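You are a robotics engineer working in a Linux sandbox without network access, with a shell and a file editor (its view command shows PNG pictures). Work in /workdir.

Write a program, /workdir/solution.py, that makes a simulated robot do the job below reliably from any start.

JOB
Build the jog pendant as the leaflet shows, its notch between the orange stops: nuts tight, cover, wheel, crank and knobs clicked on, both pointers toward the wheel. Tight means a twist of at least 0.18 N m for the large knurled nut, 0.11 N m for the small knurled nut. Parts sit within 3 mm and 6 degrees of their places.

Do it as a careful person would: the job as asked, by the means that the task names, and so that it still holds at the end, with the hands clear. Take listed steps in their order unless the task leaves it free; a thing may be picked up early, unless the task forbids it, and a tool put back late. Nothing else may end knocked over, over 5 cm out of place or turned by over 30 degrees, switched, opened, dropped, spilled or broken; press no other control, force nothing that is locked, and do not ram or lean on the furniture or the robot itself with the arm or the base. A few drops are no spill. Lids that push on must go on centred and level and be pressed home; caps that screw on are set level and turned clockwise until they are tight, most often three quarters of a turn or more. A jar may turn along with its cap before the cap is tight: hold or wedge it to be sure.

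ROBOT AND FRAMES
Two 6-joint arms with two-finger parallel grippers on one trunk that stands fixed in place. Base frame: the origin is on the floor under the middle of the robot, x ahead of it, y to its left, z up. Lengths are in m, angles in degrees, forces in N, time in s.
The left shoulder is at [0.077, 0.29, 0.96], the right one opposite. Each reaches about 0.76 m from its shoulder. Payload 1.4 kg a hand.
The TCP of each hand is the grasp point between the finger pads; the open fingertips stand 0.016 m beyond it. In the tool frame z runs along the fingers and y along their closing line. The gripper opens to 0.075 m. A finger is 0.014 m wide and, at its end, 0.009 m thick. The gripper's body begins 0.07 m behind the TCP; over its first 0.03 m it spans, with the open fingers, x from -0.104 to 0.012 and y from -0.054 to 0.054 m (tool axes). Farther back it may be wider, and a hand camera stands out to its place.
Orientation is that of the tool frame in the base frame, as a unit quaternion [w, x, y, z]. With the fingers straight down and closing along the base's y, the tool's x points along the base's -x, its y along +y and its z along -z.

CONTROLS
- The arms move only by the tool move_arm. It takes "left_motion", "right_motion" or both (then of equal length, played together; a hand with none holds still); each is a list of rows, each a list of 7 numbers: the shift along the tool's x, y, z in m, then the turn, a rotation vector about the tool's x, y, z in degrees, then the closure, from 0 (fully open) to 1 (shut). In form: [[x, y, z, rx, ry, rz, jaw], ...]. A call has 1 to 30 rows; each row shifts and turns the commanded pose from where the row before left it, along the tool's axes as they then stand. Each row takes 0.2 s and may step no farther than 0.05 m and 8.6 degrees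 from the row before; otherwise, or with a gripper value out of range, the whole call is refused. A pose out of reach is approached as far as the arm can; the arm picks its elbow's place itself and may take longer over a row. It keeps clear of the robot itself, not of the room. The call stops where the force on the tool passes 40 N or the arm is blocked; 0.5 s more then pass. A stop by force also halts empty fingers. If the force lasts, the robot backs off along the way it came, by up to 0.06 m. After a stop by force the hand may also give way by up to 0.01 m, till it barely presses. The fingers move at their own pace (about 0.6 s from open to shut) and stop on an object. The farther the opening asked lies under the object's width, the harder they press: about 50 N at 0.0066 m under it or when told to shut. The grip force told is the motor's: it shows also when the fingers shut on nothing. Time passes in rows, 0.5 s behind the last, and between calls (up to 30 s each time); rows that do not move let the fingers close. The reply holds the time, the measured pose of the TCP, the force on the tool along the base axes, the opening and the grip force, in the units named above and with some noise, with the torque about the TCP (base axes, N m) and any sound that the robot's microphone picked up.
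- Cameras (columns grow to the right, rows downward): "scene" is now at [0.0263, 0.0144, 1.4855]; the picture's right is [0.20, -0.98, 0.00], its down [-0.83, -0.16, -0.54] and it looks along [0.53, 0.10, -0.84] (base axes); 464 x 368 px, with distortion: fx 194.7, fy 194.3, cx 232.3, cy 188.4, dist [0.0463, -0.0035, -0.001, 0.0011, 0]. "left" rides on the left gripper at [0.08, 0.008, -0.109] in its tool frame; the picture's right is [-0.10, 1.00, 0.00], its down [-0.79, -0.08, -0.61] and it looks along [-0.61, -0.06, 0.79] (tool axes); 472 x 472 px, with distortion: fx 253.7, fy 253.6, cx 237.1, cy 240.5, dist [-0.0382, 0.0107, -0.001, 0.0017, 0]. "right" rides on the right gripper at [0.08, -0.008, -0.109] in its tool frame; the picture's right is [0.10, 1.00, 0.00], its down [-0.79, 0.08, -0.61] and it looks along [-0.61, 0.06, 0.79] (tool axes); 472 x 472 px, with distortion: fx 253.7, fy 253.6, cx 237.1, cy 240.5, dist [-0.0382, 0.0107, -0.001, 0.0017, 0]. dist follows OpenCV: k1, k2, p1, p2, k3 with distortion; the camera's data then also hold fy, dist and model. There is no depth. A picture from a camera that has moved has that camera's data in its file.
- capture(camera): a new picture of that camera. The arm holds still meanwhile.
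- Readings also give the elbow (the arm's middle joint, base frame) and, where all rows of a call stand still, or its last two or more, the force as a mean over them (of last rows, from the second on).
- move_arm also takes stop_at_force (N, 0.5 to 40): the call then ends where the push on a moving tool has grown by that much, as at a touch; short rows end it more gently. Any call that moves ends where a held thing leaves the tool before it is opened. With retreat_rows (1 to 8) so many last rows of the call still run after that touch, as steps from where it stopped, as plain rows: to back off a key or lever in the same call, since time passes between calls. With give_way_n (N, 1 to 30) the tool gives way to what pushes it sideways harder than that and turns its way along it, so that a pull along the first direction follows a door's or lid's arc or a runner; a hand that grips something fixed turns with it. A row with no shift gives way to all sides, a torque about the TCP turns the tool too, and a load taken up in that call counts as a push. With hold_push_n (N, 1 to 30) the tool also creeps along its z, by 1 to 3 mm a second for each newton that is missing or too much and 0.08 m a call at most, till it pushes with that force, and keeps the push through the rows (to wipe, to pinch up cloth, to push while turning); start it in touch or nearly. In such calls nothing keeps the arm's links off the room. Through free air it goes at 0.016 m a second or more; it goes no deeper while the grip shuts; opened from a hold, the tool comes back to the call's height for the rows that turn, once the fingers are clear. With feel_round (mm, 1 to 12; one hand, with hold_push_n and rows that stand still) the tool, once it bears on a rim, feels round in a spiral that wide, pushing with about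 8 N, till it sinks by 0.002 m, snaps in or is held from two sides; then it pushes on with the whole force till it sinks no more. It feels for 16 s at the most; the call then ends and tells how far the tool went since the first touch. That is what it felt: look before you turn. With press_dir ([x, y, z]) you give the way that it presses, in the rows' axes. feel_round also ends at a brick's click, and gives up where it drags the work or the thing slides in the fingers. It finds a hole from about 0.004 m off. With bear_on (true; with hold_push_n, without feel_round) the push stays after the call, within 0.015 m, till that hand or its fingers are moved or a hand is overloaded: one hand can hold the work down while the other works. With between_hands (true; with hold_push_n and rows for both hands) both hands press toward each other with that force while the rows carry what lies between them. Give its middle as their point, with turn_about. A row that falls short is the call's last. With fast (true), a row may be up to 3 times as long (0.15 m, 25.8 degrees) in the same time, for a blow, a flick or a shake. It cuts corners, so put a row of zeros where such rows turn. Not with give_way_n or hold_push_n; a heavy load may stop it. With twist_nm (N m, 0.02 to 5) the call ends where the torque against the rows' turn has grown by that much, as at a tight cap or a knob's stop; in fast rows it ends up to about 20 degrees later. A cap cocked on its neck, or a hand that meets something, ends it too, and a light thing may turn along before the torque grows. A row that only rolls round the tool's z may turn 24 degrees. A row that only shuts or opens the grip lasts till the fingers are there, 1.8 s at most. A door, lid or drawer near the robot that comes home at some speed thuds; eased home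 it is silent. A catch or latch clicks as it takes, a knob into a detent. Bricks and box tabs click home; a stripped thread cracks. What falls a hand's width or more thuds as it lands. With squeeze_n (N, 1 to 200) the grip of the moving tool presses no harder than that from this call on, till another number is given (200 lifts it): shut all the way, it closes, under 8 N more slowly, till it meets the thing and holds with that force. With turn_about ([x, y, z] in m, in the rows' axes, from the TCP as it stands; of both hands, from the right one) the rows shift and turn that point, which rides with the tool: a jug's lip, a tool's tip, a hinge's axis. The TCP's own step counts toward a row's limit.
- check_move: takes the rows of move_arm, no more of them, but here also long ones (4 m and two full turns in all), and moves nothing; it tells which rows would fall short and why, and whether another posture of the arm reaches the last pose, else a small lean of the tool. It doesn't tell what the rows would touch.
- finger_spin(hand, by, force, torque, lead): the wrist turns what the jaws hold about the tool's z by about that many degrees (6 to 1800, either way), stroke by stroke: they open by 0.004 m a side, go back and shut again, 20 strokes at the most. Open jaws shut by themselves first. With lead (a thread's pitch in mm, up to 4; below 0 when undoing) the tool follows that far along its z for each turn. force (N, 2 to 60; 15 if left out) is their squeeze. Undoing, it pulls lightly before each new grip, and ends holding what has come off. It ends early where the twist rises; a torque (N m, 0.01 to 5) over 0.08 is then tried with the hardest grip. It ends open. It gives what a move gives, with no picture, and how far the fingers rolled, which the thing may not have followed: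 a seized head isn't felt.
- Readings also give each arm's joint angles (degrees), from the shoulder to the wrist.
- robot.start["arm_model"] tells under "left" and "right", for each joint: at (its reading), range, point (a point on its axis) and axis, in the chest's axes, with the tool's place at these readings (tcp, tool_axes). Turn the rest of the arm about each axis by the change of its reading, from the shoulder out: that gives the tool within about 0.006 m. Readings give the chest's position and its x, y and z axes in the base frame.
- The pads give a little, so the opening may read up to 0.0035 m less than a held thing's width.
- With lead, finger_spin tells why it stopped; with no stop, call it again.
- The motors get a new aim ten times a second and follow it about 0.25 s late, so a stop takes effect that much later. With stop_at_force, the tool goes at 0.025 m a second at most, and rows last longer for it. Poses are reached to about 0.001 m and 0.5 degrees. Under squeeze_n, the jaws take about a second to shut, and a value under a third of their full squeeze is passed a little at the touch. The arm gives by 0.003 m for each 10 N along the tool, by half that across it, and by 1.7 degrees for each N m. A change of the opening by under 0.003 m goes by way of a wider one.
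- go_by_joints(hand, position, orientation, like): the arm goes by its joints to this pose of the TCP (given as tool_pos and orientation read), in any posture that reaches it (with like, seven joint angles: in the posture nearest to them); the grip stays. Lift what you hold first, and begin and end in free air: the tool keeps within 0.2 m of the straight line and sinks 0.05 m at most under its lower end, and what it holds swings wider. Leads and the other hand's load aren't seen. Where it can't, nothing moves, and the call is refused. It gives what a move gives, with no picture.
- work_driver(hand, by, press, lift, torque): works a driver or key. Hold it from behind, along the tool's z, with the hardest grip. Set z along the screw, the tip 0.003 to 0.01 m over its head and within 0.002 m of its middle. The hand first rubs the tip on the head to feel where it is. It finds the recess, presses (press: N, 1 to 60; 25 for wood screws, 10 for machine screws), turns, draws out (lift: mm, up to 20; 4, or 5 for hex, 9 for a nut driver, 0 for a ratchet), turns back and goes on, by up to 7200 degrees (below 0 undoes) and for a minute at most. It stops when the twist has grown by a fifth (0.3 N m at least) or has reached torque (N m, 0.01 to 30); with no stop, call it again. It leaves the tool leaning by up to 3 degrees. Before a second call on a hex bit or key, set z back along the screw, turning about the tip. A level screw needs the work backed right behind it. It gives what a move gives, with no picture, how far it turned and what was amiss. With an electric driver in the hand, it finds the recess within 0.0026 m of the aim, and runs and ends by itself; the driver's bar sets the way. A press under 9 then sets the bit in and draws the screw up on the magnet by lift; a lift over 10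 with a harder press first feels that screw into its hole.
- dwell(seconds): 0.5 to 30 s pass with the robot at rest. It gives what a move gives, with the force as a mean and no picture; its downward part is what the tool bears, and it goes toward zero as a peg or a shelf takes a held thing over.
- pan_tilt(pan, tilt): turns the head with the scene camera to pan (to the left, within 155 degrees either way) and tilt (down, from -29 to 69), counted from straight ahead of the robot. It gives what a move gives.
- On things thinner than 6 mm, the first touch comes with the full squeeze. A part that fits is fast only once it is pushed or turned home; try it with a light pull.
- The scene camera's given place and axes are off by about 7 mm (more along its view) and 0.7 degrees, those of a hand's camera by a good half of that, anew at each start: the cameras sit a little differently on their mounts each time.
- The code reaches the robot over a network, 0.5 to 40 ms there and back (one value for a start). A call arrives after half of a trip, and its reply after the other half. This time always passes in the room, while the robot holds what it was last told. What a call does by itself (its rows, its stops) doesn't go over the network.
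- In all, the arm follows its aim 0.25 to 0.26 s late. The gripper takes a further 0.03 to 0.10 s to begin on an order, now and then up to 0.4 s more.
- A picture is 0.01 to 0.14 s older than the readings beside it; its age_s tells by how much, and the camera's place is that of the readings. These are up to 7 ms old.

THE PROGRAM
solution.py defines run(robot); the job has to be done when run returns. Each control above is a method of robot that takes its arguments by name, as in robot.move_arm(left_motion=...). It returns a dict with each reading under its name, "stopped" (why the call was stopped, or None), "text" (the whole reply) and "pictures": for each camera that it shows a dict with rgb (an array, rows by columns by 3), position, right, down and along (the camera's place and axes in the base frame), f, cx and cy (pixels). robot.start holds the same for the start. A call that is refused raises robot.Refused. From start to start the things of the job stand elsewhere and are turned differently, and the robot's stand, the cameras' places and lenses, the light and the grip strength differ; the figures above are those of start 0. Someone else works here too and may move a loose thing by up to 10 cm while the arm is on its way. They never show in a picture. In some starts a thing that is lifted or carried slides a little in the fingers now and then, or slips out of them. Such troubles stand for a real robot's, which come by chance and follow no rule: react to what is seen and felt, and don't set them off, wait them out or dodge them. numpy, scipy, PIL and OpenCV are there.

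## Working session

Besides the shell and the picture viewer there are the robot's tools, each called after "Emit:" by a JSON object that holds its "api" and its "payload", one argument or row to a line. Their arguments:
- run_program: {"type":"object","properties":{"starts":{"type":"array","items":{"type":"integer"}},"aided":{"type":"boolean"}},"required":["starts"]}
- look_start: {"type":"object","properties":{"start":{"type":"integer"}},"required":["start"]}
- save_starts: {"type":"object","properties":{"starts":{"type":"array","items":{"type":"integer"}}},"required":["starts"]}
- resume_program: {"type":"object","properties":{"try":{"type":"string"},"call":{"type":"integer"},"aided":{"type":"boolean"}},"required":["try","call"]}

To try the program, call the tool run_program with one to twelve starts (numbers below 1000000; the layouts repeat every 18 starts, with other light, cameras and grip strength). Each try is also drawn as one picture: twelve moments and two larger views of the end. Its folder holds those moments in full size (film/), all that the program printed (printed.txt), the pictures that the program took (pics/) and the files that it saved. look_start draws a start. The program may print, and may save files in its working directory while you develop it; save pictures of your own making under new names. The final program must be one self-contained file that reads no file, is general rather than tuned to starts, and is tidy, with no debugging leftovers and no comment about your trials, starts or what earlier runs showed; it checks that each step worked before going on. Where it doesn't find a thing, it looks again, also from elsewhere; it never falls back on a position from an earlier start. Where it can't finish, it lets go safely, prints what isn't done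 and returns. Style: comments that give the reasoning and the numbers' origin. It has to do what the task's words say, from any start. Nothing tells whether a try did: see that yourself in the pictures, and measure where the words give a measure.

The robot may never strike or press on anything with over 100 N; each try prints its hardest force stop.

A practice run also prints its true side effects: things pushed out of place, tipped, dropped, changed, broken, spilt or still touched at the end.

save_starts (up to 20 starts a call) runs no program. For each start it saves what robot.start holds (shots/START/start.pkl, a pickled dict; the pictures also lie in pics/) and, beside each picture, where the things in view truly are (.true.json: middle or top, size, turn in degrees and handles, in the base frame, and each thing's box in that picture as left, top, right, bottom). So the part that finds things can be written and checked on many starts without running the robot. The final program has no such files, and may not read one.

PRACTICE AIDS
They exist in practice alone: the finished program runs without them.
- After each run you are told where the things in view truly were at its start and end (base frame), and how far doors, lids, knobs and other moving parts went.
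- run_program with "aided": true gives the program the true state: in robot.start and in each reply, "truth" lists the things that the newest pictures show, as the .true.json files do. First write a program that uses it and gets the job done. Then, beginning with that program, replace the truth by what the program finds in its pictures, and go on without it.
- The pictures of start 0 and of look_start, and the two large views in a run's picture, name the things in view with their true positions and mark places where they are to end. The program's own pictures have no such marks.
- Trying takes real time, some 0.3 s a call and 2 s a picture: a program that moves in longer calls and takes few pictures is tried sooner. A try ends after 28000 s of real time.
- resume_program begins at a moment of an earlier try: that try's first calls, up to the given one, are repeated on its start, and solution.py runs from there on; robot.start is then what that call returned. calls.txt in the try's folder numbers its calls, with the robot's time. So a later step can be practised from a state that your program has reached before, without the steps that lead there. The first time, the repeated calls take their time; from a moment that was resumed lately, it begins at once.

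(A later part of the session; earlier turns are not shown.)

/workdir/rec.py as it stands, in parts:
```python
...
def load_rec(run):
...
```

```bash
cd /workdir && grep -n -E "DONE|stroke|pulled|TROUBLE|seated|wrench|  pull" runs/038_start51/log.txt | sed -n 1,200p | cut -c1-200
```

```text
180: 115  186s seated back shell 0.63 [0.3 -0.9 0.4 -1.1 0.0 -0.1] [0.3 -0.9 14.7] [True, True] #50
182: 115  186s DONE shell 0 0 
274: 172  273s seated circuit board 0.56 [0.1 -0.3 -0.4 -0.1 -0.5 0.0] [6.3 -0.5 21.1] [True, True] #72
276: 172  273s DONE board 0 0 
330: 218  332s seated rotary switch 0.58 [-0.4 0.6 0.6 0.2 0.6 1.4] [-43.7 0.2 23.8] [True, True] #87
332: 218  332s DONE near switch 0 0 
358: 251  385s TROUBLE the left arm was stopped: out of reach
438: 309  463s seated rotary switch 0.53 [-0.5 0.2 0.3 0.1 0.7 -0.2] [-9.5 0.1 23.5] [True, True] #116
440: 309  463s DONE far switch 0 0 
497: 358  538s seated encoder 0.60 [0.3 -0.3 0.1 0.2 0.2 -0.0] [47.3 -1.1 23.2] [True, True] #132
499: 358  538s DONE encoder 0 0 
647: 467  692s seated cable gland 0.54 [0.1 -0.1 -0.9 0.6 -3.5 -0.3] [-84.0 -0.2 18.2] [True, True] #167
649: 467  692s DONE gland 0 0 
790: 566  873s seated front cover 0.65 [-0.1 0.4 0.1 0.1 -0.3 0.2] [-0.1 -0.2 32.5] [False, True] #202
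792: 566  873s DONE cover 1 0 
878: 621  971s seated scale ring 0.59 [0.7 0.7 0.3 0.6 -0.7 -0.0] [47.1 0.6 45.6] [True, True] #224
880: 621  971s DONE ring 1 0 
971: 679 1056s seated small nut 0.64 [0.3 0.1 0.1 1.2 -2.4 0.0] [-43.3 -0.4 48.6] [True, True] #247
973: 679 1056s DONE near nut 1 0 
974: 679 1056s wrench 0.00 (array([-43.77,  -0.54,  45.48]), 0, 15)
993: 695 1086s stroke 15 80.00 twist 0.14 [1.5 -2.6 -0.9] 22.20 False 
1000: 702 1098s stroke 15 80.00 twist 0.12 [-4.1 3.7 2.3] 22.00 False 
1004: 707 1109s stroke 15 80.00 twist 0.03 [5.1 -2.7 1.2] 22.40 False 
1006: 708 1110s TROUBLE a part has sprung off
1017: 726 1143s wrench 1.00 (array([-43.77,  -0.54,  45.48]), 0, 15)
1030: 740 1167s stroke 15 80.00 twist 0.11 [-5.6 2.6 2.1] 22.20 False 
1034: 745 1177s stroke 15 80.00 twist 0.06 [7.3 -5.1 -1.9] 21.90 False 
1038: 750 1187s stroke 15 80.00 twist 0.02 [-0.5 0.4 1.5] 21.90 False 
1042: 755 1197s stroke 15 80.00 twist 0.05 [-0.2 -1.0 1.9] 21.80 False 
1049: 762 1210s stroke 15 80.00 twist 0.10 [3.7 -2.9 -2.6] 22.20 False 
1053: 767 1220s stroke 15 80.00 twist 0.04 [2.9 -2.5 0.5] 22.00 False 
1057: 772 1229s stroke 15 80.00 twist 0.10 [4.3 -3.8 -0.4] 22.00 False 
1061: 777 1239s stroke 15 80.00 twist -0.01 [2.9 -1.7 3.0] 22.20 False 
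1065: 782 1249s stroke 15 80.00 twist 0.05 [-0.2 0.0 0.4] 21.90 False 
1069: 787 1258s stroke 15 80.00 twist 0.07 [-1.8 1.3 0.0] 22.10 False 
1073: 792 1272s stroke 27 60.00 twist 0.11 [4.8 -4.1 0.8] 21.90 False 
1077: 797 1287s stroke 27 60.00 twist 0.12 [1.9 -0.5 1.7] 22.60 False 
1082: 802 1296s stroke 27 13.90 twist -0.01 [1.8 -1.9 -0.9] 21.60 True 
1087: 807 1305s stroke 19 15.52 twist -0.01 [-0.1 0.6 0.1] 21.90 True 
1093: 813 1314s seated small nut 0.63 [0.3 0.0 0.1 -0.6 -3.1 -0.0] [-43.4 -0.5 45.6] [True, True] #279
1095: 813 1314s DONE near nut 2 1 
1223: 898 1435s seated small nut 0.62 [0.2 0.2 -0.1 2.2 -1.2 -0.0] [-9.6 0.4 48.4] [True, True] #311
1225: 898 1435s DONE far nut 2 1 
1226: 898 1435s wrench 0.00 (array([-9.84, -0.01, 45.49]), 0, 15)
1251: 918 1469s stroke 15 80.00 twist 0.05 [1.6 -1.1 0.9] 22.20 False 
1255: 923 1478s stroke 15 80.00 twist 0.06 [2.9 -2.4 1.7] 22.20 False 
1259: 928 1487s stroke 15 80.00 twist 0.14 [6.1 -5.7 -0.5] 22.10 False 
1263: 933 1497s stroke 15 80.00 twist 0.09 [8.2 -5.5 -0.5] 22.20 False 
1267: 938 1507s stroke 15 80.00 twist 0.01 [6.7 -4.7 -0.6] 22.00 False 
1271: 943 1516s stroke 15 80.00 twist 0.07 [3.2 -2.7 1.6] 22.20 False 
1275: 948 1525s stroke 15 80.00 twist 0.11 [-1.9 0.5 0.2] 22.00 False 
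1279: 953 1533s stroke 15 80.00 twist 0.10 [-5.0 3.6 -0.6] 22.00 False 
1283: 958 1543s stroke 15 80.00 twist 0.09 [-5.2 3.0 1.4] 22.00 False 
1287: 963 1554s stroke 15 80.00 twist 0.10 [8.3 -6.4 1.3] 21.80 False 
1294: 970 1566s stroke 15 80.00 twist 0.13 [-2.7 0.3 0.8] 22.00 False 
1298: 975 1575s stroke 15 80.00 twist 0.12 [-0.6 0.1 1.6] 22.00 False 
1302: 980 1584s stroke 15 80.00 twist 0.11 [4.5 -3.2 -2.3] 22.10 False 
1309: 987 1602s stroke 27 60.00 twist 0.00 [2.9 -2.1 0.4] 21.80 False 
1316: 994 1617s stroke 27 60.00 twist 0.04 [0.5 -0.9 1.3] 22.70 False 
1321: 999 1630s stroke 27 35.15 twist 0.03 [1.2 -1.0 0.8] 21.80 True 
1332:1009 1642s stroke 19 1.20 twist -0.02 [-0.9 0.4 -1.5] 22.30 True 
1338:1015 1652s seated small nut 0.62 [0.2 0.2 0.2 -0.4 -2.9 -0.0] [-9.6 0.2 45.7] [True, True] #342
1340:1015 1652s DONE far nut 2 1 
1447:1103 1795s seated large nut 0.60 [0.1 0.4 -0.3 -0.5 -1.1 -0.0] [46.3 0.1 54.0] [True, True] #371
1449:1103 1795s DONE large nut 2 1 
1450:1103 1795s wrench 3.75 (array([46.16, -0.16, 51.3 ]), -24, 30)
1463:1114 1813s stroke 15 80.00 twist 0.06 [-10.2 3.1 1.2] 24.80 False 
1467:1119 1823s stroke 15 80.00 twist 0.10 [-9.5 4.0 1.9] 25.20 False 
1471:1124 1832s stroke 15 80.00 twist 0.06 [-2.2 0.9 -0.3] 25.00 False 
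1475:1129 1842s stroke 15 80.00 twist 0.02 [2.4 -1.3 2.0] 24.80 False 
1479:1134 1851s stroke 15 80.00 twist 0.03 [2.1 0.1 0.5] 25.20 False 
1483:1139 1860s stroke 15 80.00 twist 0.16 [-10.4 3.7 2.0] 24.70 False 
1487:1144 1870s stroke 15 80.00 twist 0.10 [-6.8 4.7 1.4] 25.10 False 
1491:1149 1879s stroke 15 80.00 twist -0.04 [8.2 -2.4 1.8] 25.10 False 
1495:1154 1888s stroke 15 80.00 twist 0.14 [-9.6 5.1 2.1] 24.80 False 
1499:1159 1898s stroke 15 80.00 twist 0.11 [-8.3 4.0 2.1] 25.10 False 
1503:1164 1908s stroke 15 80.00 twist 0.10 [-3.1 1.4 0.7] 24.80 False 
1507:1169 1917s stroke 15 80.00 twist 0.12 [-10.0 4.2 1.4] 25.00 False 
1511:1174 1926s stroke 15 80.00 twist 0.14 [1.0 0.5 1.8] 24.70 False 
1515:1179 1942s stroke 27 60.00 twist 0.07 [-7.6 5.0 0.5] 24.80 False 
1525:1189 1961s stroke 27 60.00 twist 0.08 [7.8 -3.1 0.3] 25.20 False 
1530:1194 1977s stroke 27 43.38 twist -0.03 [2.4 -0.4 1.8] 24.60 True 
1540:1205 1991s   pull 22.50 0.16 [-0.9 -0.2 6.0] 24.10
1541:1206 1992s   pull 20.00 0.20 [-1.6 -0.2 6.9] 24.10
1542:1207 1993s   pull 17.50 0.20 [-6.3 4.2 6.2] 24.10
1543:1208 1994s   pull 15.00 0.26 [-1.2 -0.3 6.4] 24.10
1544:1209 1996s   pull 13.50 0.27 [-2.9 0.6 6.6] 24.10
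1545:1210 1997s   pull 12.00 0.35 [1.1 -2.1 6.4] 24.10
1546:1211 1998s   pull 10.50 0.25 [-2.0 0.3 6.1] 24.10
1547:1212 1999s   pull 9.00 0.30 [-1.6 -0.7 7.9] 24.10
1548:1213 2000s   pull 7.50 0.41 [1.8 -1.8 6.0] 24.10
1549:1214 2001s   pull 6.00 0.34 [-4.6 2.2 5.6] 24.10
1550:1215 2002s   pull 4.50 0.36 [-3.9 -0.1 6.2] 24.10
1551:1216 2004s   pull 3.00 0.39 [-4.0 1.2 5.7] 24.20
1552:1217 2005s   pull 1.50 0.47 [0.2 -2.1 8.0] 24.20
1553:1218 2006s   pull 0.00 0.43 [-1.4 0.0 7.4] 24.20
1554:1219 2007s   pull -1.50 0.43 [-4.7 1.0 5.9] 24.20
1555:1220 2008s   pull -3.00 0.50 [-1.6 -0.8 6.3] 24.20
1556:1222 2014s pulled 0.00 0.50 
1566:1232 2025s   pull 22.50 0.24 [-5.1 1.9 5.1] 25.30
1567:1233 2026s   pull 21.00 0.23 [-1.7 -0.4 7.9] 25.30
1568:1234 2027s   pull 19.50 0.23 [-2.1 -0.5 7.8] 25.30
1569:1235 2028s   pull 18.00 0.21 [-0.5 -1.3 7.2] 25.00
1570:1236 2030s   pull 15.50 -0.11 [3.8 -3.3 6.1] 24.40
1571:1237 2031s   pull 13.00 0.02 [-10.4 5.8 5.7] 24.40
1572:1238 2032s   pull 10.50 0.08 [-1.2 -0.8 6.0] 24.10
1573:1239 2033s   pull 8.00 0.22 [0.1 -1.2 7.2] 24.10
1574:1240 2034s   pull 6.50 0.21 [-2.8 0.8 5.0] 24.10
1575:1241 2036s   pull 4.00 0.27 [0.6 -1.6 6.5] 24.10
1576:1242 2037s   pull 2.50 0.26 [-1.9 -1.1 6.4] 24.10
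1577:1243 2038s   pull 1.00 0.31 [-3.3 0.2 5.9] 24.00
1578:1244 2039s   pull -0.50 0.28 [-3.8 0.6 5.4] 24.00
1579:1245 2040s   pull -2.00 0.33 [-5.1 0.9 5.6] 24.00
1580:1246 2041s   pull -3.50 0.32 [-3.0 0.9 5.2] 23.90
1581:1247 2042s   pull -5.00 0.29 [-2.5 0.5 4.7] 23.80
1582:1249 2047s pulled -2.00 0.33 
1590:1255 2054s stroke 27 1.53 twist -0.02 [-3.2 1.7 0.9] 25.40 True 
1600:1266 2066s   pull 22.50 0.29 [-1.1 -0.8 6.5] 25.30
1601:1267 2067s   pull 21.00 0.42 [3.8 -3.8 5.4] 25.20
1602:1268 2068s   pull 19.50 0.31 [-4.8 1.8 5.8] 25.20
1603:1269 2070s   pull 18.00 0.26 [-0.8 -0.7 6.5] 25.20
1604:1270 2071s   pull 16.50 0.20 [-0.9 -0.6 6.9] 25.50
1605:1271 2072s   pull 14.00 0.18 [-6.4 3.1 4.9] 25.50
1606:1272 2073s   pull 11.50 0.08 [2.7 -2.1 5.4] 24.90
1607:1273 2074s   pull 9.00 0.05 [4.1 -3.4 5.6] 24.70
1608:1274 2075s   pull 6.50 0.04 [-4.7 3.1 4.4] 24.20
1609:1275 2076s   pull 4.00 0.12 [-0.9 0.6 6.6] 24.20
1610:1276 2078s   pull 1.50 0.36 [0.9 -1.5 5.8] 24.20
1611:1277 2079s   pull 0.00 0.28 [-1.9 0.5 5.4] 24.20
1612:1278 2080s   pull -1.50 0.36 [0.0 -0.3 5.4] 24.20
1613:1279 2081s   pull -3.00 0.45 [-7.7 2.2 4.8] 24.20
1614:1280 2082s   pull -4.50 0.46 [-1.5 -0.9 5.4] 24.20
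1616:1281 2083s   pull -6.00 0.14 [-7.3 4.5 5.6] 24.20
1617:1283 2089s pulled -3.00 0.46 
1618:1283 2089s TROUBLE a part has sprung off
1647:1311 2128s wrench 4.68 (array([46.16, -0.16, 51.3 ]), -32, 22)
1675:1338 2163s   pull 22.50 0.32 [5.9 -4.7 6.1] 24.90
1676:1339 2164s   pull 21.00 0.31 [5.8 -5.2 7.0] 24.90
1677:1340 2165s   pull 19.50 0.17 [-1.6 -0.3 6.1] 24.80
1678:1341 2166s   pull 17.00 0.12 [6.7 -4.4 7.1] 24.90
1679:1342 2168s   pull 14.50 0.04 [-2.0 1.4 5.2] 24.50
1680:1343 2169s   pull 12.00 0.06 [-4.4 2.5 5.9] 24.50
1681:1344 2170s   pull 9.50 0.09 [-2.6 0.7 6.7] 24.00
1682:1345 2171s   pull 7.00 0.41 [-10.7 5.3 4.7] 24.00
1683:1346 2172s   pull 5.50 0.30 [-2.1 0.5 6.0] 24.00
1684:1347 2173s   pull 4.00 0.31 [-3.4 2.4 5.7] 24.00
1685:1348 2174s   pull 2.50 0.36 [-5.8 2.4 5.1] 24.00
1686:1349 2176s   pull 1.00 0.36 [1.4 -1.0 7.2] 24.00
1687:1350 2177s   pull -0.50 0.36 [0.3 -1.5 6.9] 24.00
1688:1351 2178s   pull -2.00 0.38 [2.3 -1.2 6.8] 24.00
1689:1352 2179s   pull -3.50 0.41 [5.7 -3.3 7.7] 24.00
1690:1353 2180s   pull -5.00 0.35 [1.5 -0.8 6.8] 24.00
1691:1355 2184s pulled -2.00 0.41 
1701:1365 2195s   pull 22.50 0.30 [-2.1 0.2 7.0] 25.10
1702:1366 2196s   pull 21.00 0.37 [6.1 -4.7 6.3] 25.10
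1703:1367 2197s   pull 19.50 0.37 [-9.0 4.1 5.8] 25.10
1704:1368 2198s   pull 18.00 0.42 [-2.2 0.9 6.4] 25.10
1705:1369 2200s   pull 16.50 0.58 [5.3 -5.3 6.3] 25.20
1706:1371 2204s pulled 19.50 0.58 
1712:1377 2213s seated large nut 0.63 [0.3 -0.7 -0.7 0.1 0.0 0.0] [46.5 -0.8 50.6] [True, True] #426
1714:1377 2213s DONE large nut 3 2 
1846:1469 2359s seated hand wheel 0.64 [0.0 -0.0 -0.2 0.4 0.7 1.1] [46.3 -1.4 60.0] [True, True] #456
1848:1469 2359s DONE wheel 4 2 
1907:1513 2431s TROUBLE the knob is no longer where it was
2063:1623 2592s seated knob 0.50 [-0.1 1.3 0.2 3.9 0.8 -0.8] [-43.9 2.3 54.6] [True, True] #508
2065:1623 2592s DONE near knob 5 2 
2204:1711 2720s seated knob 0.57 [0.1 0.5 -0.1 0.9 -0.1 -0.1] [-9.8 0.8 54.3] [True, True] #541
2206:1711 2720s DONE far knob 6 2 
2263:1750 2785s seated crank 0.53 [-0.7 -0.7 -0.1 -2.9 2.5 -0.0] [45.4 -16.5 65.8] [True, True] #555
2265:1750 2785s DONE crank 7 2 
2273:1757 2800s seated front cover 0.60 [0.1 0.2 0.0 0.5 -0.0 -0.1] [0.3 0.2 32.5] [True, True, True] #558
2276:1757 2800s seated hand wheel 0.57 [0.0 -0.0 0.0 0.1 0.8 -1.9] [46.2 -0.9 60.2] [True, True, True] #558
2279:1757 2800s seated knob 0.69 [-0.4 -0.1 -0.0 -0.2 1.6 -0.6] [-44.2 0.8 54.4] [True, True, True] #558
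2282:1757 2800s seated knob 0.67 [0.1 0.5 -0.1 1.9 -0.3 1.8] [-9.6 0.7 54.3] [True, True, True] #558
2284:1757 2800s seated crank 0.56 [0.3 0.4 0.2 1.7 0.6 0.0] [45.7 -15.4 66.1] [True, True, True] #558
```

```bash
cd /workdir && cat rd.py | head -30; sed -n 1140,1340p runs/038_start49/log.txt | cut -c1-170 | grep -v "descend" | head -150
```

```text
from dev import *
import sys
run=sorted(r.split('/')[-1] for r in glob.glob(f'/workdir/runs/{sys.argv[1]}'))[-1]
R=load_rec(run); a,b=int(sys.argv[2]),int(sys.argv[3]); n0=R.get('n0',0)
for i,l in enumerate(R['log']):
    if a<=i+n0<=b and l[0]!='capture' and i:
        r=l[2]; h='right' if 'right_motion' in l[1] or l[1].get('hand')=='right' else 'left'; rows=np.array(l[1].get(h+'_motion',[[0]*7]))
        o={k:(np.round(v,2).tolist() if not isinstance(v,(str,bool)) else v) for k,v in l[1].items() if 'motion' not in k}
        print(i+n0,r['time_s'],l[0][:6],len(rows),(rows[:,:3].sum(0)*1000).round(1),rows[:,3:6].sum(0).round(0),o,'pos',np.round(np.array(r[h+'_tool_pos'])*1000,1),'F',r[h+'_contact_force'],'T',r[h+'_wrist_torque'],'op',r[h+'_opening'],r['stopped'] or '')
 819 1255s look  #295
 819 1255s   nut miss [0.7 3.3 -0.0] [1.2 5.0 1.3] 0.00
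 821 1257s look left off=[-0.9 -0.5 0.1 -0.6 0.4 -0.3] q=0.45 n=1337
 821 1257s look  #296
 821 1257s   nut miss [0.7 2.4 -0.2] [1.4 5.0 1.3] -0.80
 823 1272s stroke 27 60.00 twist 0.09 [-3.7 2.7 -1.2] 22.00 False 
 826 1275s look left off=[-1.9 -0.1 -0.2 -0.7 0.5 -0.5] q=0.46 n=1334
 826 1275s look  #297
 826 1275s   nut miss [2.3 4.0 0.7] [1.6 5.0 1.2] 0.80
 828 1277s look left off=[-0.1 1.3 -0.6 -0.8 0.4 -0.2] q=0.44 n=1322
 828 1277s look  #298
 828 1277s   nut miss [-5.2 4.6 1.0] [2.3 5.0 1.5] 0.00
 830 1279s look left off=[-0.2 1.4 -0.2 -0.9 0.3 -0.2] q=0.44 n=1337
 830 1279s look  #299
 830 1279s   nut miss [-3.6 5.3 0.8] [0.7 5.0 1.8] 0.90
 833 1289s   >> move_arm stopped in row 19 (left hand): the torque grew by the amount asked; the commanded pose is now the measured one
 833 1289s stroke 27 33.78 twist -0.06 [-0.2 0.6 -0.9] 22.00 True 
 836 1292s look left off=[0.1 0.9 -0.0 -0.7 0.4 -0.4] q=0.45 n=1330
 836 1292s look  #300
 836 1292s   nut miss [0.5 -3.4 -4.2] [-0.3 5.0 2.0] 0.90
 838 1294s look left off=[-0.4 1.0 -0.9 -1.0 0.7 -0.4] q=0.44 n=1284
 838 1294s look  #301
 838 1294s   nut miss [-0.1 -3.3 -0.3] [-0.2 4.0 0.7] -0.80
 840 1295s look left off=[-0.7 0.5 -0.6 -0.8 0.5 -0.4] q=0.44 n=1268
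 840 1295s look  #302
 840 1295s   nut miss [-0.1 -2.3 -0.6] [-0.2 3.0 0.7] 0.00
 842 1298s   >> move_arm stopped in row 3 (left hand): the torque grew by the amount asked; the commanded pose is now the measured one
 842 1298s stroke 19 1.11 twist -0.02 [-0.4 0.7 -0.8] 21.90 True 
 845 1303s look left off=[-0.0 -0.0 0.0 0.0 -0.0 0.0] q=0.42 n=1372
 845 1303s look  #303
 849 1310s look left off=[0.5 0.6 -0.6 0.1 -0.2 -0.2] q=0.46 n=1369
 849 1310s look  #304
 849 1310s refit small nut 0.60 [-10.7 0.8 48.7] q=0.60 n=158 #304
 849 1310s seated small nut 0.60 [-0.6 1.0 3.2 -0.1 -4.0 -0.0] [-10.7 0.8 48.7] [False, True] #304
 849 1310s TROUBLE the far nut is not down
 851 1313s wrench 0.00 (array([-10.21,  -0.12,  45.51]), 0, 15)
 854 1318s look left off=[-0.0 -0.0 0.0 -0.0 -0.0 0.0] q=0.42 n=1405
 854 1318s look  #305
 856 1319s look left off=[-0.0 -0.0 0.0 0.0 0.0 -0.0] q=0.42 n=1388
 856 1319s look  #306
 858 1322s look left off=[-0.0 -0.0 0.0 -0.0 0.0 -0.0] q=0.42 n=1368
 858 1322s look  #307
 860 1324s look left off=[-0.0 -0.0 0.0 -0.0 0.0 0.0] q=0.41 n=1367
 860 1324s look  #308
 862 1327s look left off=[-0.0 -0.0 -0.0 0.0 -0.0 -0.0] q=0.38 n=1352
 862 1327s look  #309
 862 1327s   nut miss [-1.5 1.5 -0.9] [0.0 0.0 0.0] 1.60
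 864 1330s   >> move_arm stopped in row 3 (left hand): the torque grew by the amount asked; the commanded pose is now the measured one
 864 1330s stroke 15 15.87 twist -0.04 [-0.3 1.0 -1.0] 22.00 True 
 867 1333s look left off=[-0.0 -0.0 -0.0 -0.0 0.0 0.0] q=0.43 n=1271
 867 1333s look  #310
 867 1333s   nut miss [0.0 0.5 -1.5] [-0.5 0.4 -0.3] -0.10
 869 1338s   >> move_arm stopped in row 4 (left hand): the torque grew by the amount asked; the commanded pose is now the measured one
 869 1338s stroke 19 5.47 twist -0.01 [1.5 -0.5 0.6] 21.90 True 
 872 1341s look left off=[-1.4 0.1 -0.4 -0.3 0.3 -0.1] q=0.44 n=1278
 872 1341s look  #311
 872 1341s   nut miss [0.4 -0.3 -0.6] [-0.4 0.6 -0.7] 0.60
 874 1345s   >> move_arm stopped in row 4 (left hand): the torque grew by the amount asked; the commanded pose is now the measured one
 874 1345s stroke 19 4.01 twist -0.04 [-0.9 0.8 0.6] 22.00 True 
 877 1349s look left off=[-0.0 -0.0 0.0 -0.0 -0.0 0.0] q=0.43 n=1281
 877 1349s look  #312
 877 1349s   nut miss [0.2 0.1 -0.2] [-0.3 0.5 -0.9] 0.30
 879 1353s   >> move_arm stopped in row 3 (left hand): the torque grew by the amount asked; the commanded pose is now the measured one
 879 1353s stroke 19 3.26 twist -0.04 [1.6 -0.8 -0.2] 22.00 True 
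 882 1358s look left off=[-0.0 -0.0 0.0 -0.0 -0.0 0.0] q=0.43 n=1395
 882 1358s look  #313
 885 1363s look left off=[0.0 -1.0 -0.6 1.1 -0.1 -0.3] q=0.45 n=1305
 885 1363s look  #314
 885 1363s refit small nut 0.61 [-10.8 0.1 48.9] q=0.61 n=163 #314
 885 1363s seated small nut 0.61 [-0.5 0.2 3.4 0.4 -3.2 -0.0] [-10.8 0.1 48.9] [False, True] #314
 885 1363s TROUBLE the far nut is not down
 887 1365s wrench 0.00 (array([-10.35,   0.01,  45.51]), 0, 15)
 890 1370s look left off=[0.0 1.4 -1.2 -0.7 0.5 -0.1] q=0.44 n=1398
 890 1370s look  #315
 892 1372s look left off=[-0.0 -0.0 0.0 -0.0 -0.0 0.0] q=0.44 n=1388
 892 1372s look  #316
 894 1373s look left off=[-0.0 -0.0 0.0 0.0 0.0 0.0] q=0.42 n=1373
 894 1373s look  #317
 896 1376s look left off=[-0.0 -0.0 0.0 0.0 0.0 -0.0] q=0.43 n=1374
 896 1376s look  #318
 898 1378s look left off=[-0.0 -0.0 -0.0 0.0 0.0 -0.0] q=0.40 n=1347
 898 1378s look  #319
 898 1378s   nut miss [0.2 0.8 0.9] [0.0 0.0 0.0] 1.80
 900 1382s   >> move_arm stopped in row 3 (left hand): the torque grew by the amount asked; the commanded pose is now the measured one
 900 1382s stroke 15 17.75 twist -0.01 [0.5 0.8 -0.4] 21.90 True 
 903 1386s look left off=[-1.0 -0.1 0.1 -0.4 0.2 -0.2] q=0.44 n=1277
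 903 1386s look  #320
 903 1386s   nut miss [1.3 0.3 -2.0] [0.1 0.2 0.3] 1.40
 905 1392s   >> move_arm stopped in row 4 (left hand): the torque grew by the amount asked; the commanded pose is now the measured one
 905 1392s stroke 19 5.31 twist 0.04 [-0.1 0.4 0.0] 22.00 True 
 908 1395s look left off=[-0.0 -0.0 0.0 0.0 -0.0 0.0] q=0.43 n=1290
 908 1395s look  #321
 908 1395s   nut miss [-2.0 1.3 -1.9] [0.4 0.3 -0.3] 0.20
 910 1397s look left off=[-0.0 -0.0 0.0 -0.0 -0.0 -0.0] q=0.43 n=1282
 910 1397s look  #322
 910 1397s   nut miss [-1.2 -0.4 -0.0] [-0.2 0.7 -0.9] 0.90
 912 1400s   >> move_arm stopped in row 4 (left hand): the torque grew by the amount asked; the commanded pose is now the measured one
 912 1400s stroke 19 3.77 twist -0.05 [0.2 0.0 -0.2] 22.00 True 
 915 1404s look left off=[-0.0 -0.0 0.0 0.0 -0.0 0.0] q=0.44 n=1276
 915 1404s look  #323
 915 1404s   nut miss [0.7 -2.0 0.5] [-0.5 0.6 -0.9] 2.80
 917 1408s   >> move_arm stopped in row 4 (left hand): the torque grew by the amount asked; the commanded pose is now the measured one
 917 1408s stroke 19 4.95 twist -0.06 [-0.8 1.2 -0.1] 21.90 True 
 920 1412s look left off=[-0.6 1.0 -0.4 -0.9 0.6 -0.3] q=0.44 n=1402
 920 1412s look  #324
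 923 1418s look left off=[0.7 -1.2 -0.1 0.9 -0.3 -0.2] q=0.46 n=1334
 923 1418s look  #325
 923 1418s refit small nut 0.61 [-10.5 -0.2 47.6] q=0.61 n=163 #325
 923 1418s seated small nut 0.61 [-0.1 -0.2 2.1 -0.1 -3.8 -0.0] [-10.5 -0.2 47.6] [True, True] #325
 923 1418s TROUBLE the far nut is not down
 925 1421s wrench 0.00 (array([-10.47,   0.1 ,  45.51]), 0, 15)
 928 1427s look left off=[0.2 2.1 -1.1 -0.7 0.6 -0.0] q=0.45 n=1411
 928 1427s look  #326
 930 1428s look left off=[0.1 1.6 -0.5 -0.8 0.5 -0.3] q=0.45 n=1391
 930 1428s look  #327
 932 1430s look left off=[-0.0 -0.0 0.0 0.0 -0.0 0.0] q=0.43 n=1377
 932 1430s look  #328
 934 1432s look left off=[-0.0 -0.0 -0.0 -0.0 0.0 0.0] q=0.43 n=1379
 934 1432s look  #329
 936 1434s look left off=[-0.0 -0.0 -0.0 0.0 -0.0 0.0] q=0.43 n=1378
 936 1434s look  #330
 938 1437s look left off=[-0.0 -0.0 0.0 0.0 0.0 -0.0] q=0.40 n=1355
 938 1437s look  #331
 938 1437s   nut miss [-0.8 0.7 -1.1] [0.0 0.0 0.0] 0.40
 940 1441s   >> move_arm stopped in row 3 (left hand): the torque grew by the amount asked; the commanded pose is now the measured one
 940 1441s stroke 15 19.23 twist -0.03 [-4.7 5.2 0.1] 22.00 True 
 943 1446s look left off=[-0.8 0.3 0.3 -0.9 0.2 -0.1] q=0.46 n=1277
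 943 1446s look  #332
 943 1446s   nut miss [2.5 -0.2 -1.2] [-0.3 0.2 -0.3] 0.40
 945 1451s   >> move_arm stopped in row 4 (left hand): the torque grew by the amount asked; the commanded pose is now the measured one
 945 1451s stroke 19 5.63 twist -0.05 [-0.3 0.4 -0.5] 22.00 True 
 948 1455s look left off=[-0.3 0.8 0.1 -0.6 0.2 -0.0] q=0.45 n=1362
 948 1455s look  #333
 948 1455s   nut miss [-1.1 0.7 -0.0] [0.5 0.1 -0.7] 0.00
 950 1459s   >> move_arm stopped in row 4 (left hand): the torque grew by the amount asked; the commanded pose is now the measured one
 950 1459s stroke 19 4.44 twist -0.09 [-2.3 3.0 -0.1] 21.80 True 
 953 1463s look left off=[-1.2 0.6 -0.3 -0.7 0.4 -0.3] q=0.46 n=1361
 953 1463s look  #334
 953 1463s   nut miss [-0.4 1.6 0.2] [0.2 0.4 -0.7] -1.30
 955 1468s   >> move_arm stopped in row 4 (left hand): the torque grew by the amount asked; the commanded pose is now the measured one
 955 1468s stroke 19 4.77 twist 0.02 [-0.1 0.9 -0.7] 22.00 True 
 958 1472s look left off=[-0.0 -0.0 -0.0 -0.0 -0.0 -0.0] q=0.44 n=1407
 958 1472s look  #335
 961 1477s look left off=[-1.4 -1.4 -1.4 1.0 -0.6 -0.3] q=0.45 n=1421
 961 1477s look  #336
 961 1477s refit small nut 0.61 [-11.2 0.6 48.0] q=0.59 n=156 #336
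 961 1477s seated small nut 0.59 [-0.7 0.5 2.5 0.6 -4.4 -0.0] [-11.2 0.6 48.0] [False, True] #336
 961 1477s TROUBLE the far nut is not down
 963 1481s wrench 0.00 (array([-10.46,   0.07,  45.51]), 0, 15)
 966 1487s look left off=[0.3 2.4 -0.7 -0.9 0.3 0.1] q=0.47 n=1471
```

```bash
cd /workdir && grep -n -i -E "snap|pop|sound" src/e_arm.py src/z_dev.py | head -30; sed -n 305,602p src/h_job.py
```

```text
src/e_arm.py:83:        self.snaps = self.pops = 0      # how often a part was heard to click on, and to spring off
src/e_arm.py:92:        self.snaps, self.pops = self.snaps + heard.count("snap"), self.pops + heard.count("pop")
src/z_dev.py:47:        bench={k:v for k,v in b.__dict__.items() if k not in('link','arms','things','cradle','seated','last_goal','shunned','nuts','last_seen')},seated={k:ix(t) for k,t in getattr(b,'seated',{}).items()},clicks=b.link.snaps-b.link.pops,state={k:v for k,v in b.link.state.items() if k not in('pictures','truth')})
src/z_dev.py:53:    N0=st['n']; b=cls.__new__(cls); b.link=Link(robot); b.link.state={**st['state'],**b.link.state}; b.__dict__.update(st['bench']); b.things=[]; b.last_goal=None; b.shunned=[]; b.last_seen={}; b.link.snaps=st.get('clicks',0); b.__dict__.setdefault('nuts',{}); b.__dict__.setdefault('facing',Z); b.__dict__.setdefault('tight',set())
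                    break
                rise = 12 * (miss[2] > 0)
                arm.creep(miss * (0.4, 0.4, 0, 0, 0, 0) + np.r_[Z * rise, 0, 0, 0], Z * (miss[2] * (1.2 if rise else 0.8) - rise))
        dbg("down", miss, "tips", lowest_tip(arm.tool()), arm.push())
        if np.linalg.norm(miss[:2]) > 4.5 or abs(miss[2]) > (6 if thin else 4):
            raise Trouble(f"the fingers are not round the {kind.name}")

        before = arm.tool()
        arm.jaws(0)
        dbg("grip", arm.opening(), errand.width)
        # The pads give by up to 3.5 mm; a thing that is taken askew may turn till it lies flat against them.
        if not -max(4.5, errand.rough * errand.width / 2) < arm.opening() - errand.width < 1.4 + 4 * errand.rough:
            arm.jaws(errand.opening)
            raise Trouble(f"the fingers did not get the {kind.name} properly")
        hold = inv(arm.tool()) @ thing.T
        arm.held, arm.hold = thing, shifted(hold, -Y * apply(hold, apply(errand.grasp, Z * TIP))[1])
        arm.width = min(errand.width, arm.opening() + 3.5)
        # As the fingers shut, they may take the thing with them as the arm settles, or squeeze it out sideways.
        self.check_hold(arm, self.look(arm), (gap(arm.tool(), before)[:3], 1.5 * cross(before[:3, 1], Z)), fresh=True)
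        arm.creep(Z * (10 + 9 * thin))
        if self.check_hold(arm, self.look(arm), (), fresh=True) < 0.28 and not errand.rough:
            raise Trouble(f"the {kind.name} does not sit in the fingers as it should")

    def check_hold(self, arm, view, slides=(4 * Z,), fresh=False):
        """See how the thing sits in the fingers now, and tell how well the picture shows it there.

        It can only move in the pads' plane, in which the camera lies too. A picture tells a move across its sight
        well and one along it badly, so the move is taken to lie along the slide that is likeliest.
        """
        thing, tool = arm.held, view.cam @ inv(arm.mount)
        if not arm.grips():
            raise Trouble(f"the {thing.kind.name} has slipped out of the fingers")
        closing, large = tool[:3, 1], thing.kind.radius > 40
        across = unit(cross(closing, thing.middle - view.eye))
        way = unit(0.5 * across + sum((slide - closing * (slide @ closing)) * (slide @ across) for slide in slides))
        prior = spread(3, 0.35, 1.5 if large else 0.15, *((1.5, 2, 3) if fresh else (0.7, 4, 0.7)),
                       axes=np.column_stack([way, closing, cross(way, closing)]))
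        bodies = self.bodies(thing)
        starts = [nudged(thing.T, np.r_[way * far, closing * tip])
                  for far in np.arange(-10.5, 11, 1.5) for tip in ((-6, -3, 0, 3, 6) if large else (0,))]
        fit = locate([view], thing.kind.shape, starts, prior, 0.8, bodies, mean=thing.T, search=3)
        # The first sights are against the plain mat. Later ones are against clutter, and must be clearly better.
        stay = fit_edges([view], [(thing.kind.shape, pose())], thing.T, 1e4 * prior, bodies, 3).support
        moved = np.linalg.norm(gap(fit.T, thing.T)[:3])
        dbg("hold", fit.support, stay, gap(inv(tool) @ fit.T, arm.hold), "open", arm.opening(), view=view)
        if fit.support > max(0.36, stay + 0.01 * moved + (-0.02 if fresh or large else 0.05)):
            thing.T, stay = fit.T, fit.support
        thing.T = trued([view], thing, bodies)
        arm.hold = inv(tool) @ thing.T
        return stay

    def release(self, arm, gap=2.5):
        thing = arm.held
        self.ease_off(arm)
        thing.T = arm.tool() @ arm.hold
        arm.jaws(arm.opening() + 2 * gap + 2)
        arm.held = None
        return thing

    def put_down(self, errand):
        arm = errand.arm
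        self.travel(arm, shifted(errand.goal, Z * 12) @ inv(arm.hold))
        self.check_hold(arm, self.look(arm))
        arm.creep(-Z * 14)
        self.touch_down(arm)
        thing = self.release(arm, 4)
        thing.T = levelled(thing.kind, thing.T)
        arm.creep(Z * 15)

    # --- Fitting

    def follow_assembly(self, view):
        """The shell has 0.7 mm of play in the cradle; see where it is now, with all that is in it."""
        parts = [thing for thing in self.things if thing.fixed and thing is not self.cradle]
        if parts and view.anchored:
            fit = fit_edges([view], [thing.body for thing in parts], pose(), spread(0.2, 0.2, 0.01, 0.01, 0.01, 0.1),
                            self.bodies(*parts), 3)
            middle = apply(fit.T, self.seated["shell"].T[:3, 3]) * (1, 1, 0)
            for thing in parts:
                thing.T = shifted(fit.T @ thing.T, np.clip(middle, -0.7, 0.7) - middle)

    def offset(self, arm, seat, turn):
        """Take a picture, and tell the nudge that would bring the held part to its seat."""
        view = self.look(arm)
        self.blind = self.blind + 1 if self.check_hold(arm, view) < 0.25 else 0
        if self.blind > 3:
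            self.blind = 0
            raise Trouble(f"the {seat.name} no longer shows where the fingers held it")
        self.follow_assembly(view)
        dbg("offset", view.anchored, self.place_of(seat)[:3, 3], quiet=True)
        return gap(self.place_of(seat) @ pose(yaw=turn), arm.held.T)

    def press(self, arm, most, lean=(0, 0), done=lambda: False):
        """Bear down harder step by step, leaning sideways, till it is done or pushes with the most; then ease off."""
        step, count = np.r_[lean, -4], 0
        while count < most / 1.5 and arm.push() < most and not done():
            arm.creep(step * (count < 3, count < 3, 1))
            count += 1
        dbg("pressed", count, arm.push())
        arm.creep(-step * (min(count, 3), min(count, 3), count), pace=5)

    def insert(self, seat, errand, turn, clicked):
        """Take the held part to its seat and put it in, lifting it and aiming anew as long as it is caught on a ledge.

        The heights are those commanded. The arm is soft: it bears down with 0.5 N for each mm that it is held up.
        """
        arm, ledge, height, hops, presses, aim = errand.arm, seat.entry, seat.entry + 12, 0, 0, np.zeros(6)

        def measure():
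            return self.offset(arm, seat, turn)

        self.travel(arm, shifted(errand.goal, Z * height) @ inv(arm.hold))
        sight = arm.tool()[:3, :3] @ unit(apply(arm.hold, seat.kind.middle) - arm.mount[:3, 3])
        doubt = Doubt(sight, 0.6 if seat.kind.radius > 40 else 1.4)
        for _ in range(20):
            last_aim, aim = aim, np.r_[doubt.aim(), 0, 0, 0]
            if hops % 4 == 0:
                height = ledge + 3 - self.descend(arm, lambda: measure() + aim, height, ledge + 3, arm.hold)[2]
            else:       # half of where it has landed is chance
                mend = 0.5 * (miss + last_aim) + aim - last_aim
                arm.creep(mend * (1, 1, 0, 1, 1, 1) + (0, 0, 2, 0, 0, 0), -Z * 7, about=arm.hold)
                height = ledge + 3
            arm.creep(Z * (ledge - 4 - height), pace=1)
            # It is lowered till it is held up; but over a ledge that is much lower, it is aimed anew first.
            height, floor = ledge - 4, max([-7] + [lower + 3 for lower in seat.ledges if lower < ledge - 15])
            while True:
                step = 8.5 if height - floor > 11.5 else height - floor
                arm.creep(-Z * step)
                height, miss = height - step, measure()
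                held_up = -miss[2] > height + 6.5
                if held_up or height < floor + 0.1:
                    break
            if floor > 0 and not held_up:
                ledge, hops = floor - 3, 0
                continue
            hops += 1
            chance, stand = doubt.landed(-miss[:3], seat.ledges)
            dbg("landed", seat.name, hops, miss, arm.push(), "aim", aim[:2], "home", chance, "stand", stand)
            inside = stand < min(seat.ledges) - 2
            if seat.clicks and inside and not clicked():
                self.press(arm, 16, done=clicked)
                presses += 1
            elif not seat.clicks and seat.parent in ("cradle", "shell", "board") and \
                    (inside or hops % 3 == 0) and (chance < 0.9 or seat.entry < 6):
                # On a chamfer, a harder push that leans toward the seat slides it in. On a low rim, a part that is
                # nearer to the camera than it seems looks as if it were home, so the push leans that way as well.
                # The loose switches and encoder would tip under such a push on what goes over them.
                self.press(arm, 10, 2 * unit(miss[:2] + doubt.aim()[:2] + 0.6 * unit(sight[:2])))
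                before, miss = miss, measure()
                if miss[2] > before[2] + 1.2:
                    chance, stand = doubt.landed(-miss[:3], seat.ledges)
                dbg("shoved", seat.name, miss, arm.push(), "home", chance)
            # A click can go unheard, and a part that is fast would lift the pendant. So one that seems home after the
            # full push is left there; mend() then sees to it.
            if clicked() or (inside and chance > 0.3 if seat.clicks else chance > 0.75):
                return
            if presses > 3:
                break
            ledge = min([top for top in seat.ledges if top > stand - 2.5], default=seat.entry)
            ledge = max(top for top in seat.ledges if top < ledge + 5)
            pops = self.link.pops
            arm.creep(Z * (ledge + 8 - height))
            if self.link.pops > pops or presses and arm.push() < -3.5:      # it is fast after all
                arm.creep(-Z * (ledge + 8 - height))
                return
            height = ledge + 8
        raise Trouble(f"the {seat.name} does not go into its place")

    def two_views(self, arm, target):
        """A picture from where the hand is, and one from well round to the side."""
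        first = self.look(arm)
        turn = wrap(yaw_of(arm.tool() @ pose(yaw=180)) - arm.bearing(target))
        return [first] + self.look_at(arm, target, 185, [turn - 70 if turn > 0 else turn + 70], above=12)

    def measure_seated(self, views, thing, place):
        """The thing's pose as the views show it near its place, as a miss, and how well they show it."""
        if not views:
            raise Trouble(f"the {thing.kind.name} cannot be looked at")
        self.follow_assembly(views[-1])
        thing.T = place
        quality = self.refit(views[::-1], thing, spread(2, 2, 3, 4, 4, 4), 4).quality
        thing.T = trued(views, thing, self.bodies(thing))
        dbg("seated", thing.kind.name, quality, gap(thing.T, place), thing.T[:3, 3], [v.anchored for v in views], view=views[-1])
        return gap(thing.T, place), quality

    def accept(self, seat, thing, miss, anyhow=False):
        """Count the thing as fitted, if it misses its seat by no more than a picture may err; tells whether it does."""
        if seat.screws:     # a nut's glints hide its tilt and make it seem up to 2 mm higher
            sits = np.linalg.norm(miss[:2]) < 2.4 and -1.8 <= miss[2] < 3.3
        else:
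            sits = np.linalg.norm(miss[:2]) < 2 and miss[2] < 2.8 and np.linalg.norm(miss[3:5]) < 7 and \
                (abs(miss[5]) < 5 or not seat.kind.turn)
        if sits or anyhow:
            thing.T, thing.fixed, self.seated[seat.name] = seat.resting(self.place_of(seat), thing.T), True, thing
            if seat.kind is COVER:      # its holes centre the shafts
                for name, x in zip(("near switch", "far switch", "encoder"), (*SWITCH_XS, ENCODER_X)):
                    self.seated[name].T[:2, 3] = apply(thing.T, X * x)[:2]
        return thing.fixed

    def confirm(self, seat, arm, turn):
        """Let go, and see from two sides whether the part sits in its place; in doubt, from two more.

        A part that clicks is judged by its sound instead; see sprung().
        """
        thing = self.release(arm)
        arm.creep(Z * 15)
        place = self.place_of(seat) @ pose(yaw=turn)
        for least in (0.44, 0.38):      # a part that is seated scores 0.48 or more, one that is tipped about 0.3
            views = self.two_views(arm, place[:3, 3] + thing.kind.middle) if least > 0.4 else \
                self.look_at(arm, thing.middle, 200, (-20, 25))
            miss, quality = self.measure_seated(views, thing, self.place_of(seat) @ pose(yaw=turn))
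            if seat.screws and quality > least and miss[2] < -1.8:      # its thread only takes from one side
                thing.kind = UPSIDE_DOWN[seat.kind]
                raise Trouble(f"the {seat.name} is upside down")
            if (seat.clicks or quality > least) and self.accept(seat, thing, miss, seat.clicks):
                return
        raise Trouble(f"the {seat.name} does not sit in its place")

    def fit(self, seat, errand):
        """Put the held part in and leave it there."""
        turn, snaps = yaw_of(inv(self.place_of(seat)) @ errand.goal), self.link.snaps

        def clicked():
            return seat.clicks and self.link.snaps > snaps

        try:
            self.insert(seat, errand, turn, clicked)
        except Trouble:
            if not clicked():       # once it is fast, it must not be carried off again
                raise
        self.confirm(seat, errand.arm, turn)

    def neighbours(self, thing):
        """The loose parts that lie on the thing, and those that lie within a finger's room of it."""
        riders, beside = [], []
        for other in self.things:
            if other is not thing and other.kind.grips and not other.fixed:
                skin = apply(other.T, other.kind.skin)
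                gaps = [thing.kind.shape.distance(apply(inv(thing.T), skin - Z * drop)).min() for drop in (0, 3, 6, 10)]
                if min(gaps) < 0 and other.middle[2] > max(thing.middle[2], other.kind.middle[2]) + 1.5:
                    riders.append(other)
                elif gaps[0] < 25:
                    beside.append(other)
        return riders, beside

    def shift(self, thing, errand):
        dbg("relay", thing.kind.name, errand.arm.side, errand.cost, errand.goal[:3, 3], yaw_of(errand.goal), "lean", 180 - tilt_of(errand.grasp), "tilt", tilt_of(errand.goal))
        self.pick(thing, errand)
        self.put_down(errand)

    def clear_away(self, things):
        """Take one of the things to a free place; tells whether that changed anything."""
        for thing in things:
            if not self.inspect(thing, self.nearer_arm(thing.middle)):
                return True
            planner = Planner(self, thing)
            errand = planner.aside(self.arms[0]) or planner.aside(self.arms[1])
            if errand:
                self.shift(thing, errand)
                return True
        return False

    def roll_over(self, thing):
        """Roll a toppled part toward upright, or else lay it where that can be done; tells whether either could be."""
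        kind, planner = thing.kind, Planner(self, thing)
        if kind.turn == 180 and thing.T[:3, 0] @ self.facing < 0:       # a nut's two faces look alike
            thing.T = thing.T @ pose(yaw=180)
        task = planner.free_places(self.arms[0]), 30, 60, True, kind.roll
        errand = planner.best(*task)
        dbg("roll", kind.name, errand and errand.cost)
        if errand is None or errand.cost > 16:
            detour = planner.swivel(self.arms[0], *task)
            errand = detour if detour and (errand is None or detour.cost + 2 < errand.cost) else errand
        if errand:
            self.shift(thing, errand)
            self.facing = (errand.goal @ kind.stance)[:3, 2]
            # The hand keeps clear of it as if it stood; how it has really come to rest is left to the pictures.
            thing.kind, thing.T = kind.part, pose(errand.goal[:3, 3] * (1, 1, 0))
            self.park(errand.arm)
            self.lose(thing)
        return errand is not None

    def mount(self, seat):
        """Fit one part. Where no grasp suits both ends of its way, it is first laid down somewhere handier."""
        for relays in range(6):
            thing = self.fetch(seat.kind)
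            riders, beside = self.neighbours(thing)
            if self.clear_away(riders):
                continue
            if riders and self.mishaps < 3:     # in the end it is lifted all the same, and what lies on it slides off
                raise Trouble(f"the {riders[0].kind.name} lies on the {seat.kind.name}")
            if thing.kind.roll:
                if self.roll_over(thing) or self.clear_away(beside):
                    return
                break
            planner, place = Planner(self, thing), self.place_of(seat)
            if (seat.screws or seat.clicks) and self.accept(seat, thing, gap(thing.T, place)):
                return      # once on its thread or catch, it would lift the whole pendant
```

```bash
cd /workdir && sed -n 1300,1340p runs/038_start49/log.txt | cut -c1-200; python3 - <<'E'
from dev import *
R=load_rec('038_start49'); n0=R.get('n0',0)
for i,l in enumerate(R['log']):
    t=l[2].get('text','') if isinstance(l[2],dict) else ''
    for ln in t.splitlines():
        if 'sound' in ln.lower() or 'heard' in ln.lower() or 'snap' in ln or 'pop' in ln: print(i,l[0],l[2].get('time_s'),ln[:200])
    if isinstance(l[2],dict):
        for k in l[2]:
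            if 'sound' in k: print(i,k,l[2][k])
E
sed -n 75,105p src/e_arm.py
```

```text
 961 1477s TROUBLE the far nut is not down
 963 1481s wrench 0.00 (array([-10.46,   0.07,  45.51]), 0, 15)
 966 1487s look left off=[0.3 2.4 -0.7 -0.9 0.3 0.1] q=0.47 n=1471
 966 1487s look  #337
 966 1487s   descend 25 [0.1 -2.1 0.5 1.8 -1.0 -0.0]
 968 1489s look left off=[-0.1 2.3 -0.9 -0.8 0.3 -0.2] q=0.45 n=1397
 968 1489s look  #338
 968 1489s   descend 20 [-0.4 -0.1 -0.7 0.5 0.2 0.3]
 970 1490s look left off=[-0.4 2.3 -0.6 -0.8 0.2 -0.3] q=0.44 n=1389
 970 1490s look  #339
 970 1490s   descend 15 [0.5 -0.8 0.7 -0.1 0.1 0.2]
 972 1493s look left off=[-0.0 -0.0 0.0 -0.0 0.0 0.0] q=0.41 n=1373
 972 1493s look  #340
 972 1493s   nut miss [0.1 1.4 -1.1] [0.0 0.0 0.0] 0.10
 974 1496s   >> move_arm stopped in row 3 (left hand): the torque grew by the amount asked; the commanded pose is now the measured one
 974 1496s stroke 15 17.59 twist -0.03 [-2.0 1.3 -0.4] 22.00 True 
 977 1499s look left off=[-0.9 0.7 -0.2 -0.7 0.2 -0.1] q=0.46 n=1286
 977 1499s look  #341
 977 1499s   nut miss [0.8 -0.1 -2.5] [0.0 0.4 -0.3] -0.80
 979 1505s   >> move_arm stopped in row 5 (left hand): the torque grew by the amount asked; the commanded pose is now the measured one
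 979 1505s stroke 19 6.21 twist 0.06 [2.4 -3.1 0.0] 21.80 True 
 982 1509s look left off=[0.4 1.8 0.3 -0.9 0.2 0.0] q=0.46 n=1283
 982 1509s look  #342
 982 1509s   nut miss [-1.1 -0.1 -1.8] [0.3 0.4 -1.1] 0.00
 984 1513s   >> move_arm stopped in row 4 (left hand): the torque grew by the amount asked; the commanded pose is now the measured one
 984 1513s stroke 19 4.71 twist -0.02 [0.8 0.4 -0.1] 21.90 True 
 987 1516s look left off=[-0.4 1.6 -0.1 -0.8 0.2 0.1] q=0.47 n=1362
 987 1516s look  #343
 987 1516s   nut miss [0.8 1.2 0.0] [-0.1 0.4 -1.6] 0.00
 989 1520s   >> move_arm stopped in row 4 (left hand): the torque grew by the amount asked; the commanded pose is now the measured one
 989 1520s stroke 19 4.75 twist -0.05 [0.0 0.3 0.0] 21.90 True 
 992 1526s look left off=[0.1 2.1 -0.1 -0.6 0.1 -0.1] q=0.44 n=1406
 992 1526s look  #344
 996 1533s look left off=[-1.2 -1.8 -0.9 1.3 -0.4 -0.3] q=0.46 n=1399
 996 1533s look  #345
 996 1533s refit small nut 0.60 [-10.4 -0.3 46.9] q=0.60 n=156 #345
 996 1533s seated small nut 0.60 [0.1 -0.3 1.4 0.3 -4.2 -0.0] [-10.4 -0.3 46.9] [True, True] #345
 996 1533s CHECKPOINT far nut tight
 996 1533s DONE far nut 2 1 
 999 1541s look right off=[0.6 -0.5 1.1 0.3 -0.1 0.1] q=0.64 n=274
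 999 1541s look  #346
454 move_arm 654.5 heard: snap
765 move_arm 1159.2 heard: pop
767 move_arm 1162.1 heard: snap
1246 move_arm 1933.1 heard: snap
1324 move_arm 2049.0 heard: snap
1412 move_arm 2184.3 heard: snap
1463 move_arm 2253.5 heard: snap
    return np.vstack([UNDERSIDE, finger_points(round(opening))])


class Link:
    """The robot, with its newest readings."""

    def __init__(self, robot):
        self.robot, self.state = robot, dict(robot.start)
        self.snaps = self.pops = 0      # how often a part was heard to click on, and to spring off

    def call(self, name, **arguments):
        try:
            reply = getattr(self.robot, name)(**arguments)
        except self.robot.Refused as refusal:
            raise Trouble(f"{name} was refused: {refusal}") from None
        self.state.update(reply)
        heard = str(reply.get("heard"))
        self.snaps, self.pops = self.snaps + heard.count("snap"), self.pops + heard.count("pop")
        return reply


def told_camera(picture):
    return pose(1000 * vec(*picture["position"]),
                Rotation.from_matrix(np.array([picture[k] for k in ("right", "down", "along")]).T).as_matrix())


class Arm:
    """One arm, commanded in true poses of the cradle's frame.

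    The readings are off by several degrees, which is modelled as an offset for each joint and a shift
    of the arm's foot. Both are fitted to pictures that show the cradle.
```

```bash
cd /workdir && cat show.py | head -30; python3 - <<'E'
from PIL import Image
import glob
fs=sorted(glob.glob('/workdir/runs/038_start49/pics/*.png'))
print(len(fs),fs[:3],fs[300:306])
E
```

```text
from dev import *
import sys
# show.py run mode ids..   mode: f full, c crop x3 near fingers, m medium; append n = no edges
run,mode=sys.argv[1:3]; ids=[int(x) for x in sys.argv[3:]]
run=sorted(_r.split('/')[-1] for _r in glob.glob(f'/workdir/runs/{run}'))[-1]
o=dict(f=dict(cols=3),s=dict(cols=4,scale=.75),c=dict(cols=3,crop=(155,130,320,290),scale=3),m=dict(cols=2,crop=(95,40,380,300),scale=2.4),t=dict(cols=4,crop=(175,150,300,275),scale=3))[mode[0]]
show(run,ids,edges='n' not in mode,**o)
495 ['/workdir/runs/038_start49/pics/000_left.png', '/workdir/runs/038_start49/pics/000_right.png', '/workdir/runs/038_start49/pics/000_scene.png'] ['/workdir/runs/038_start49/pics/382_left.png', '/workdir/runs/038_start49/pics/384_left.png', '/workdir/runs/038_start49/pics/386_left.png', '/workdir/runs/038_start49/pics/388_left.png', '/workdir/runs/038_start49/pics/391_left.png', '/workdir/runs/038_start49/pics/397_left.png']
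```

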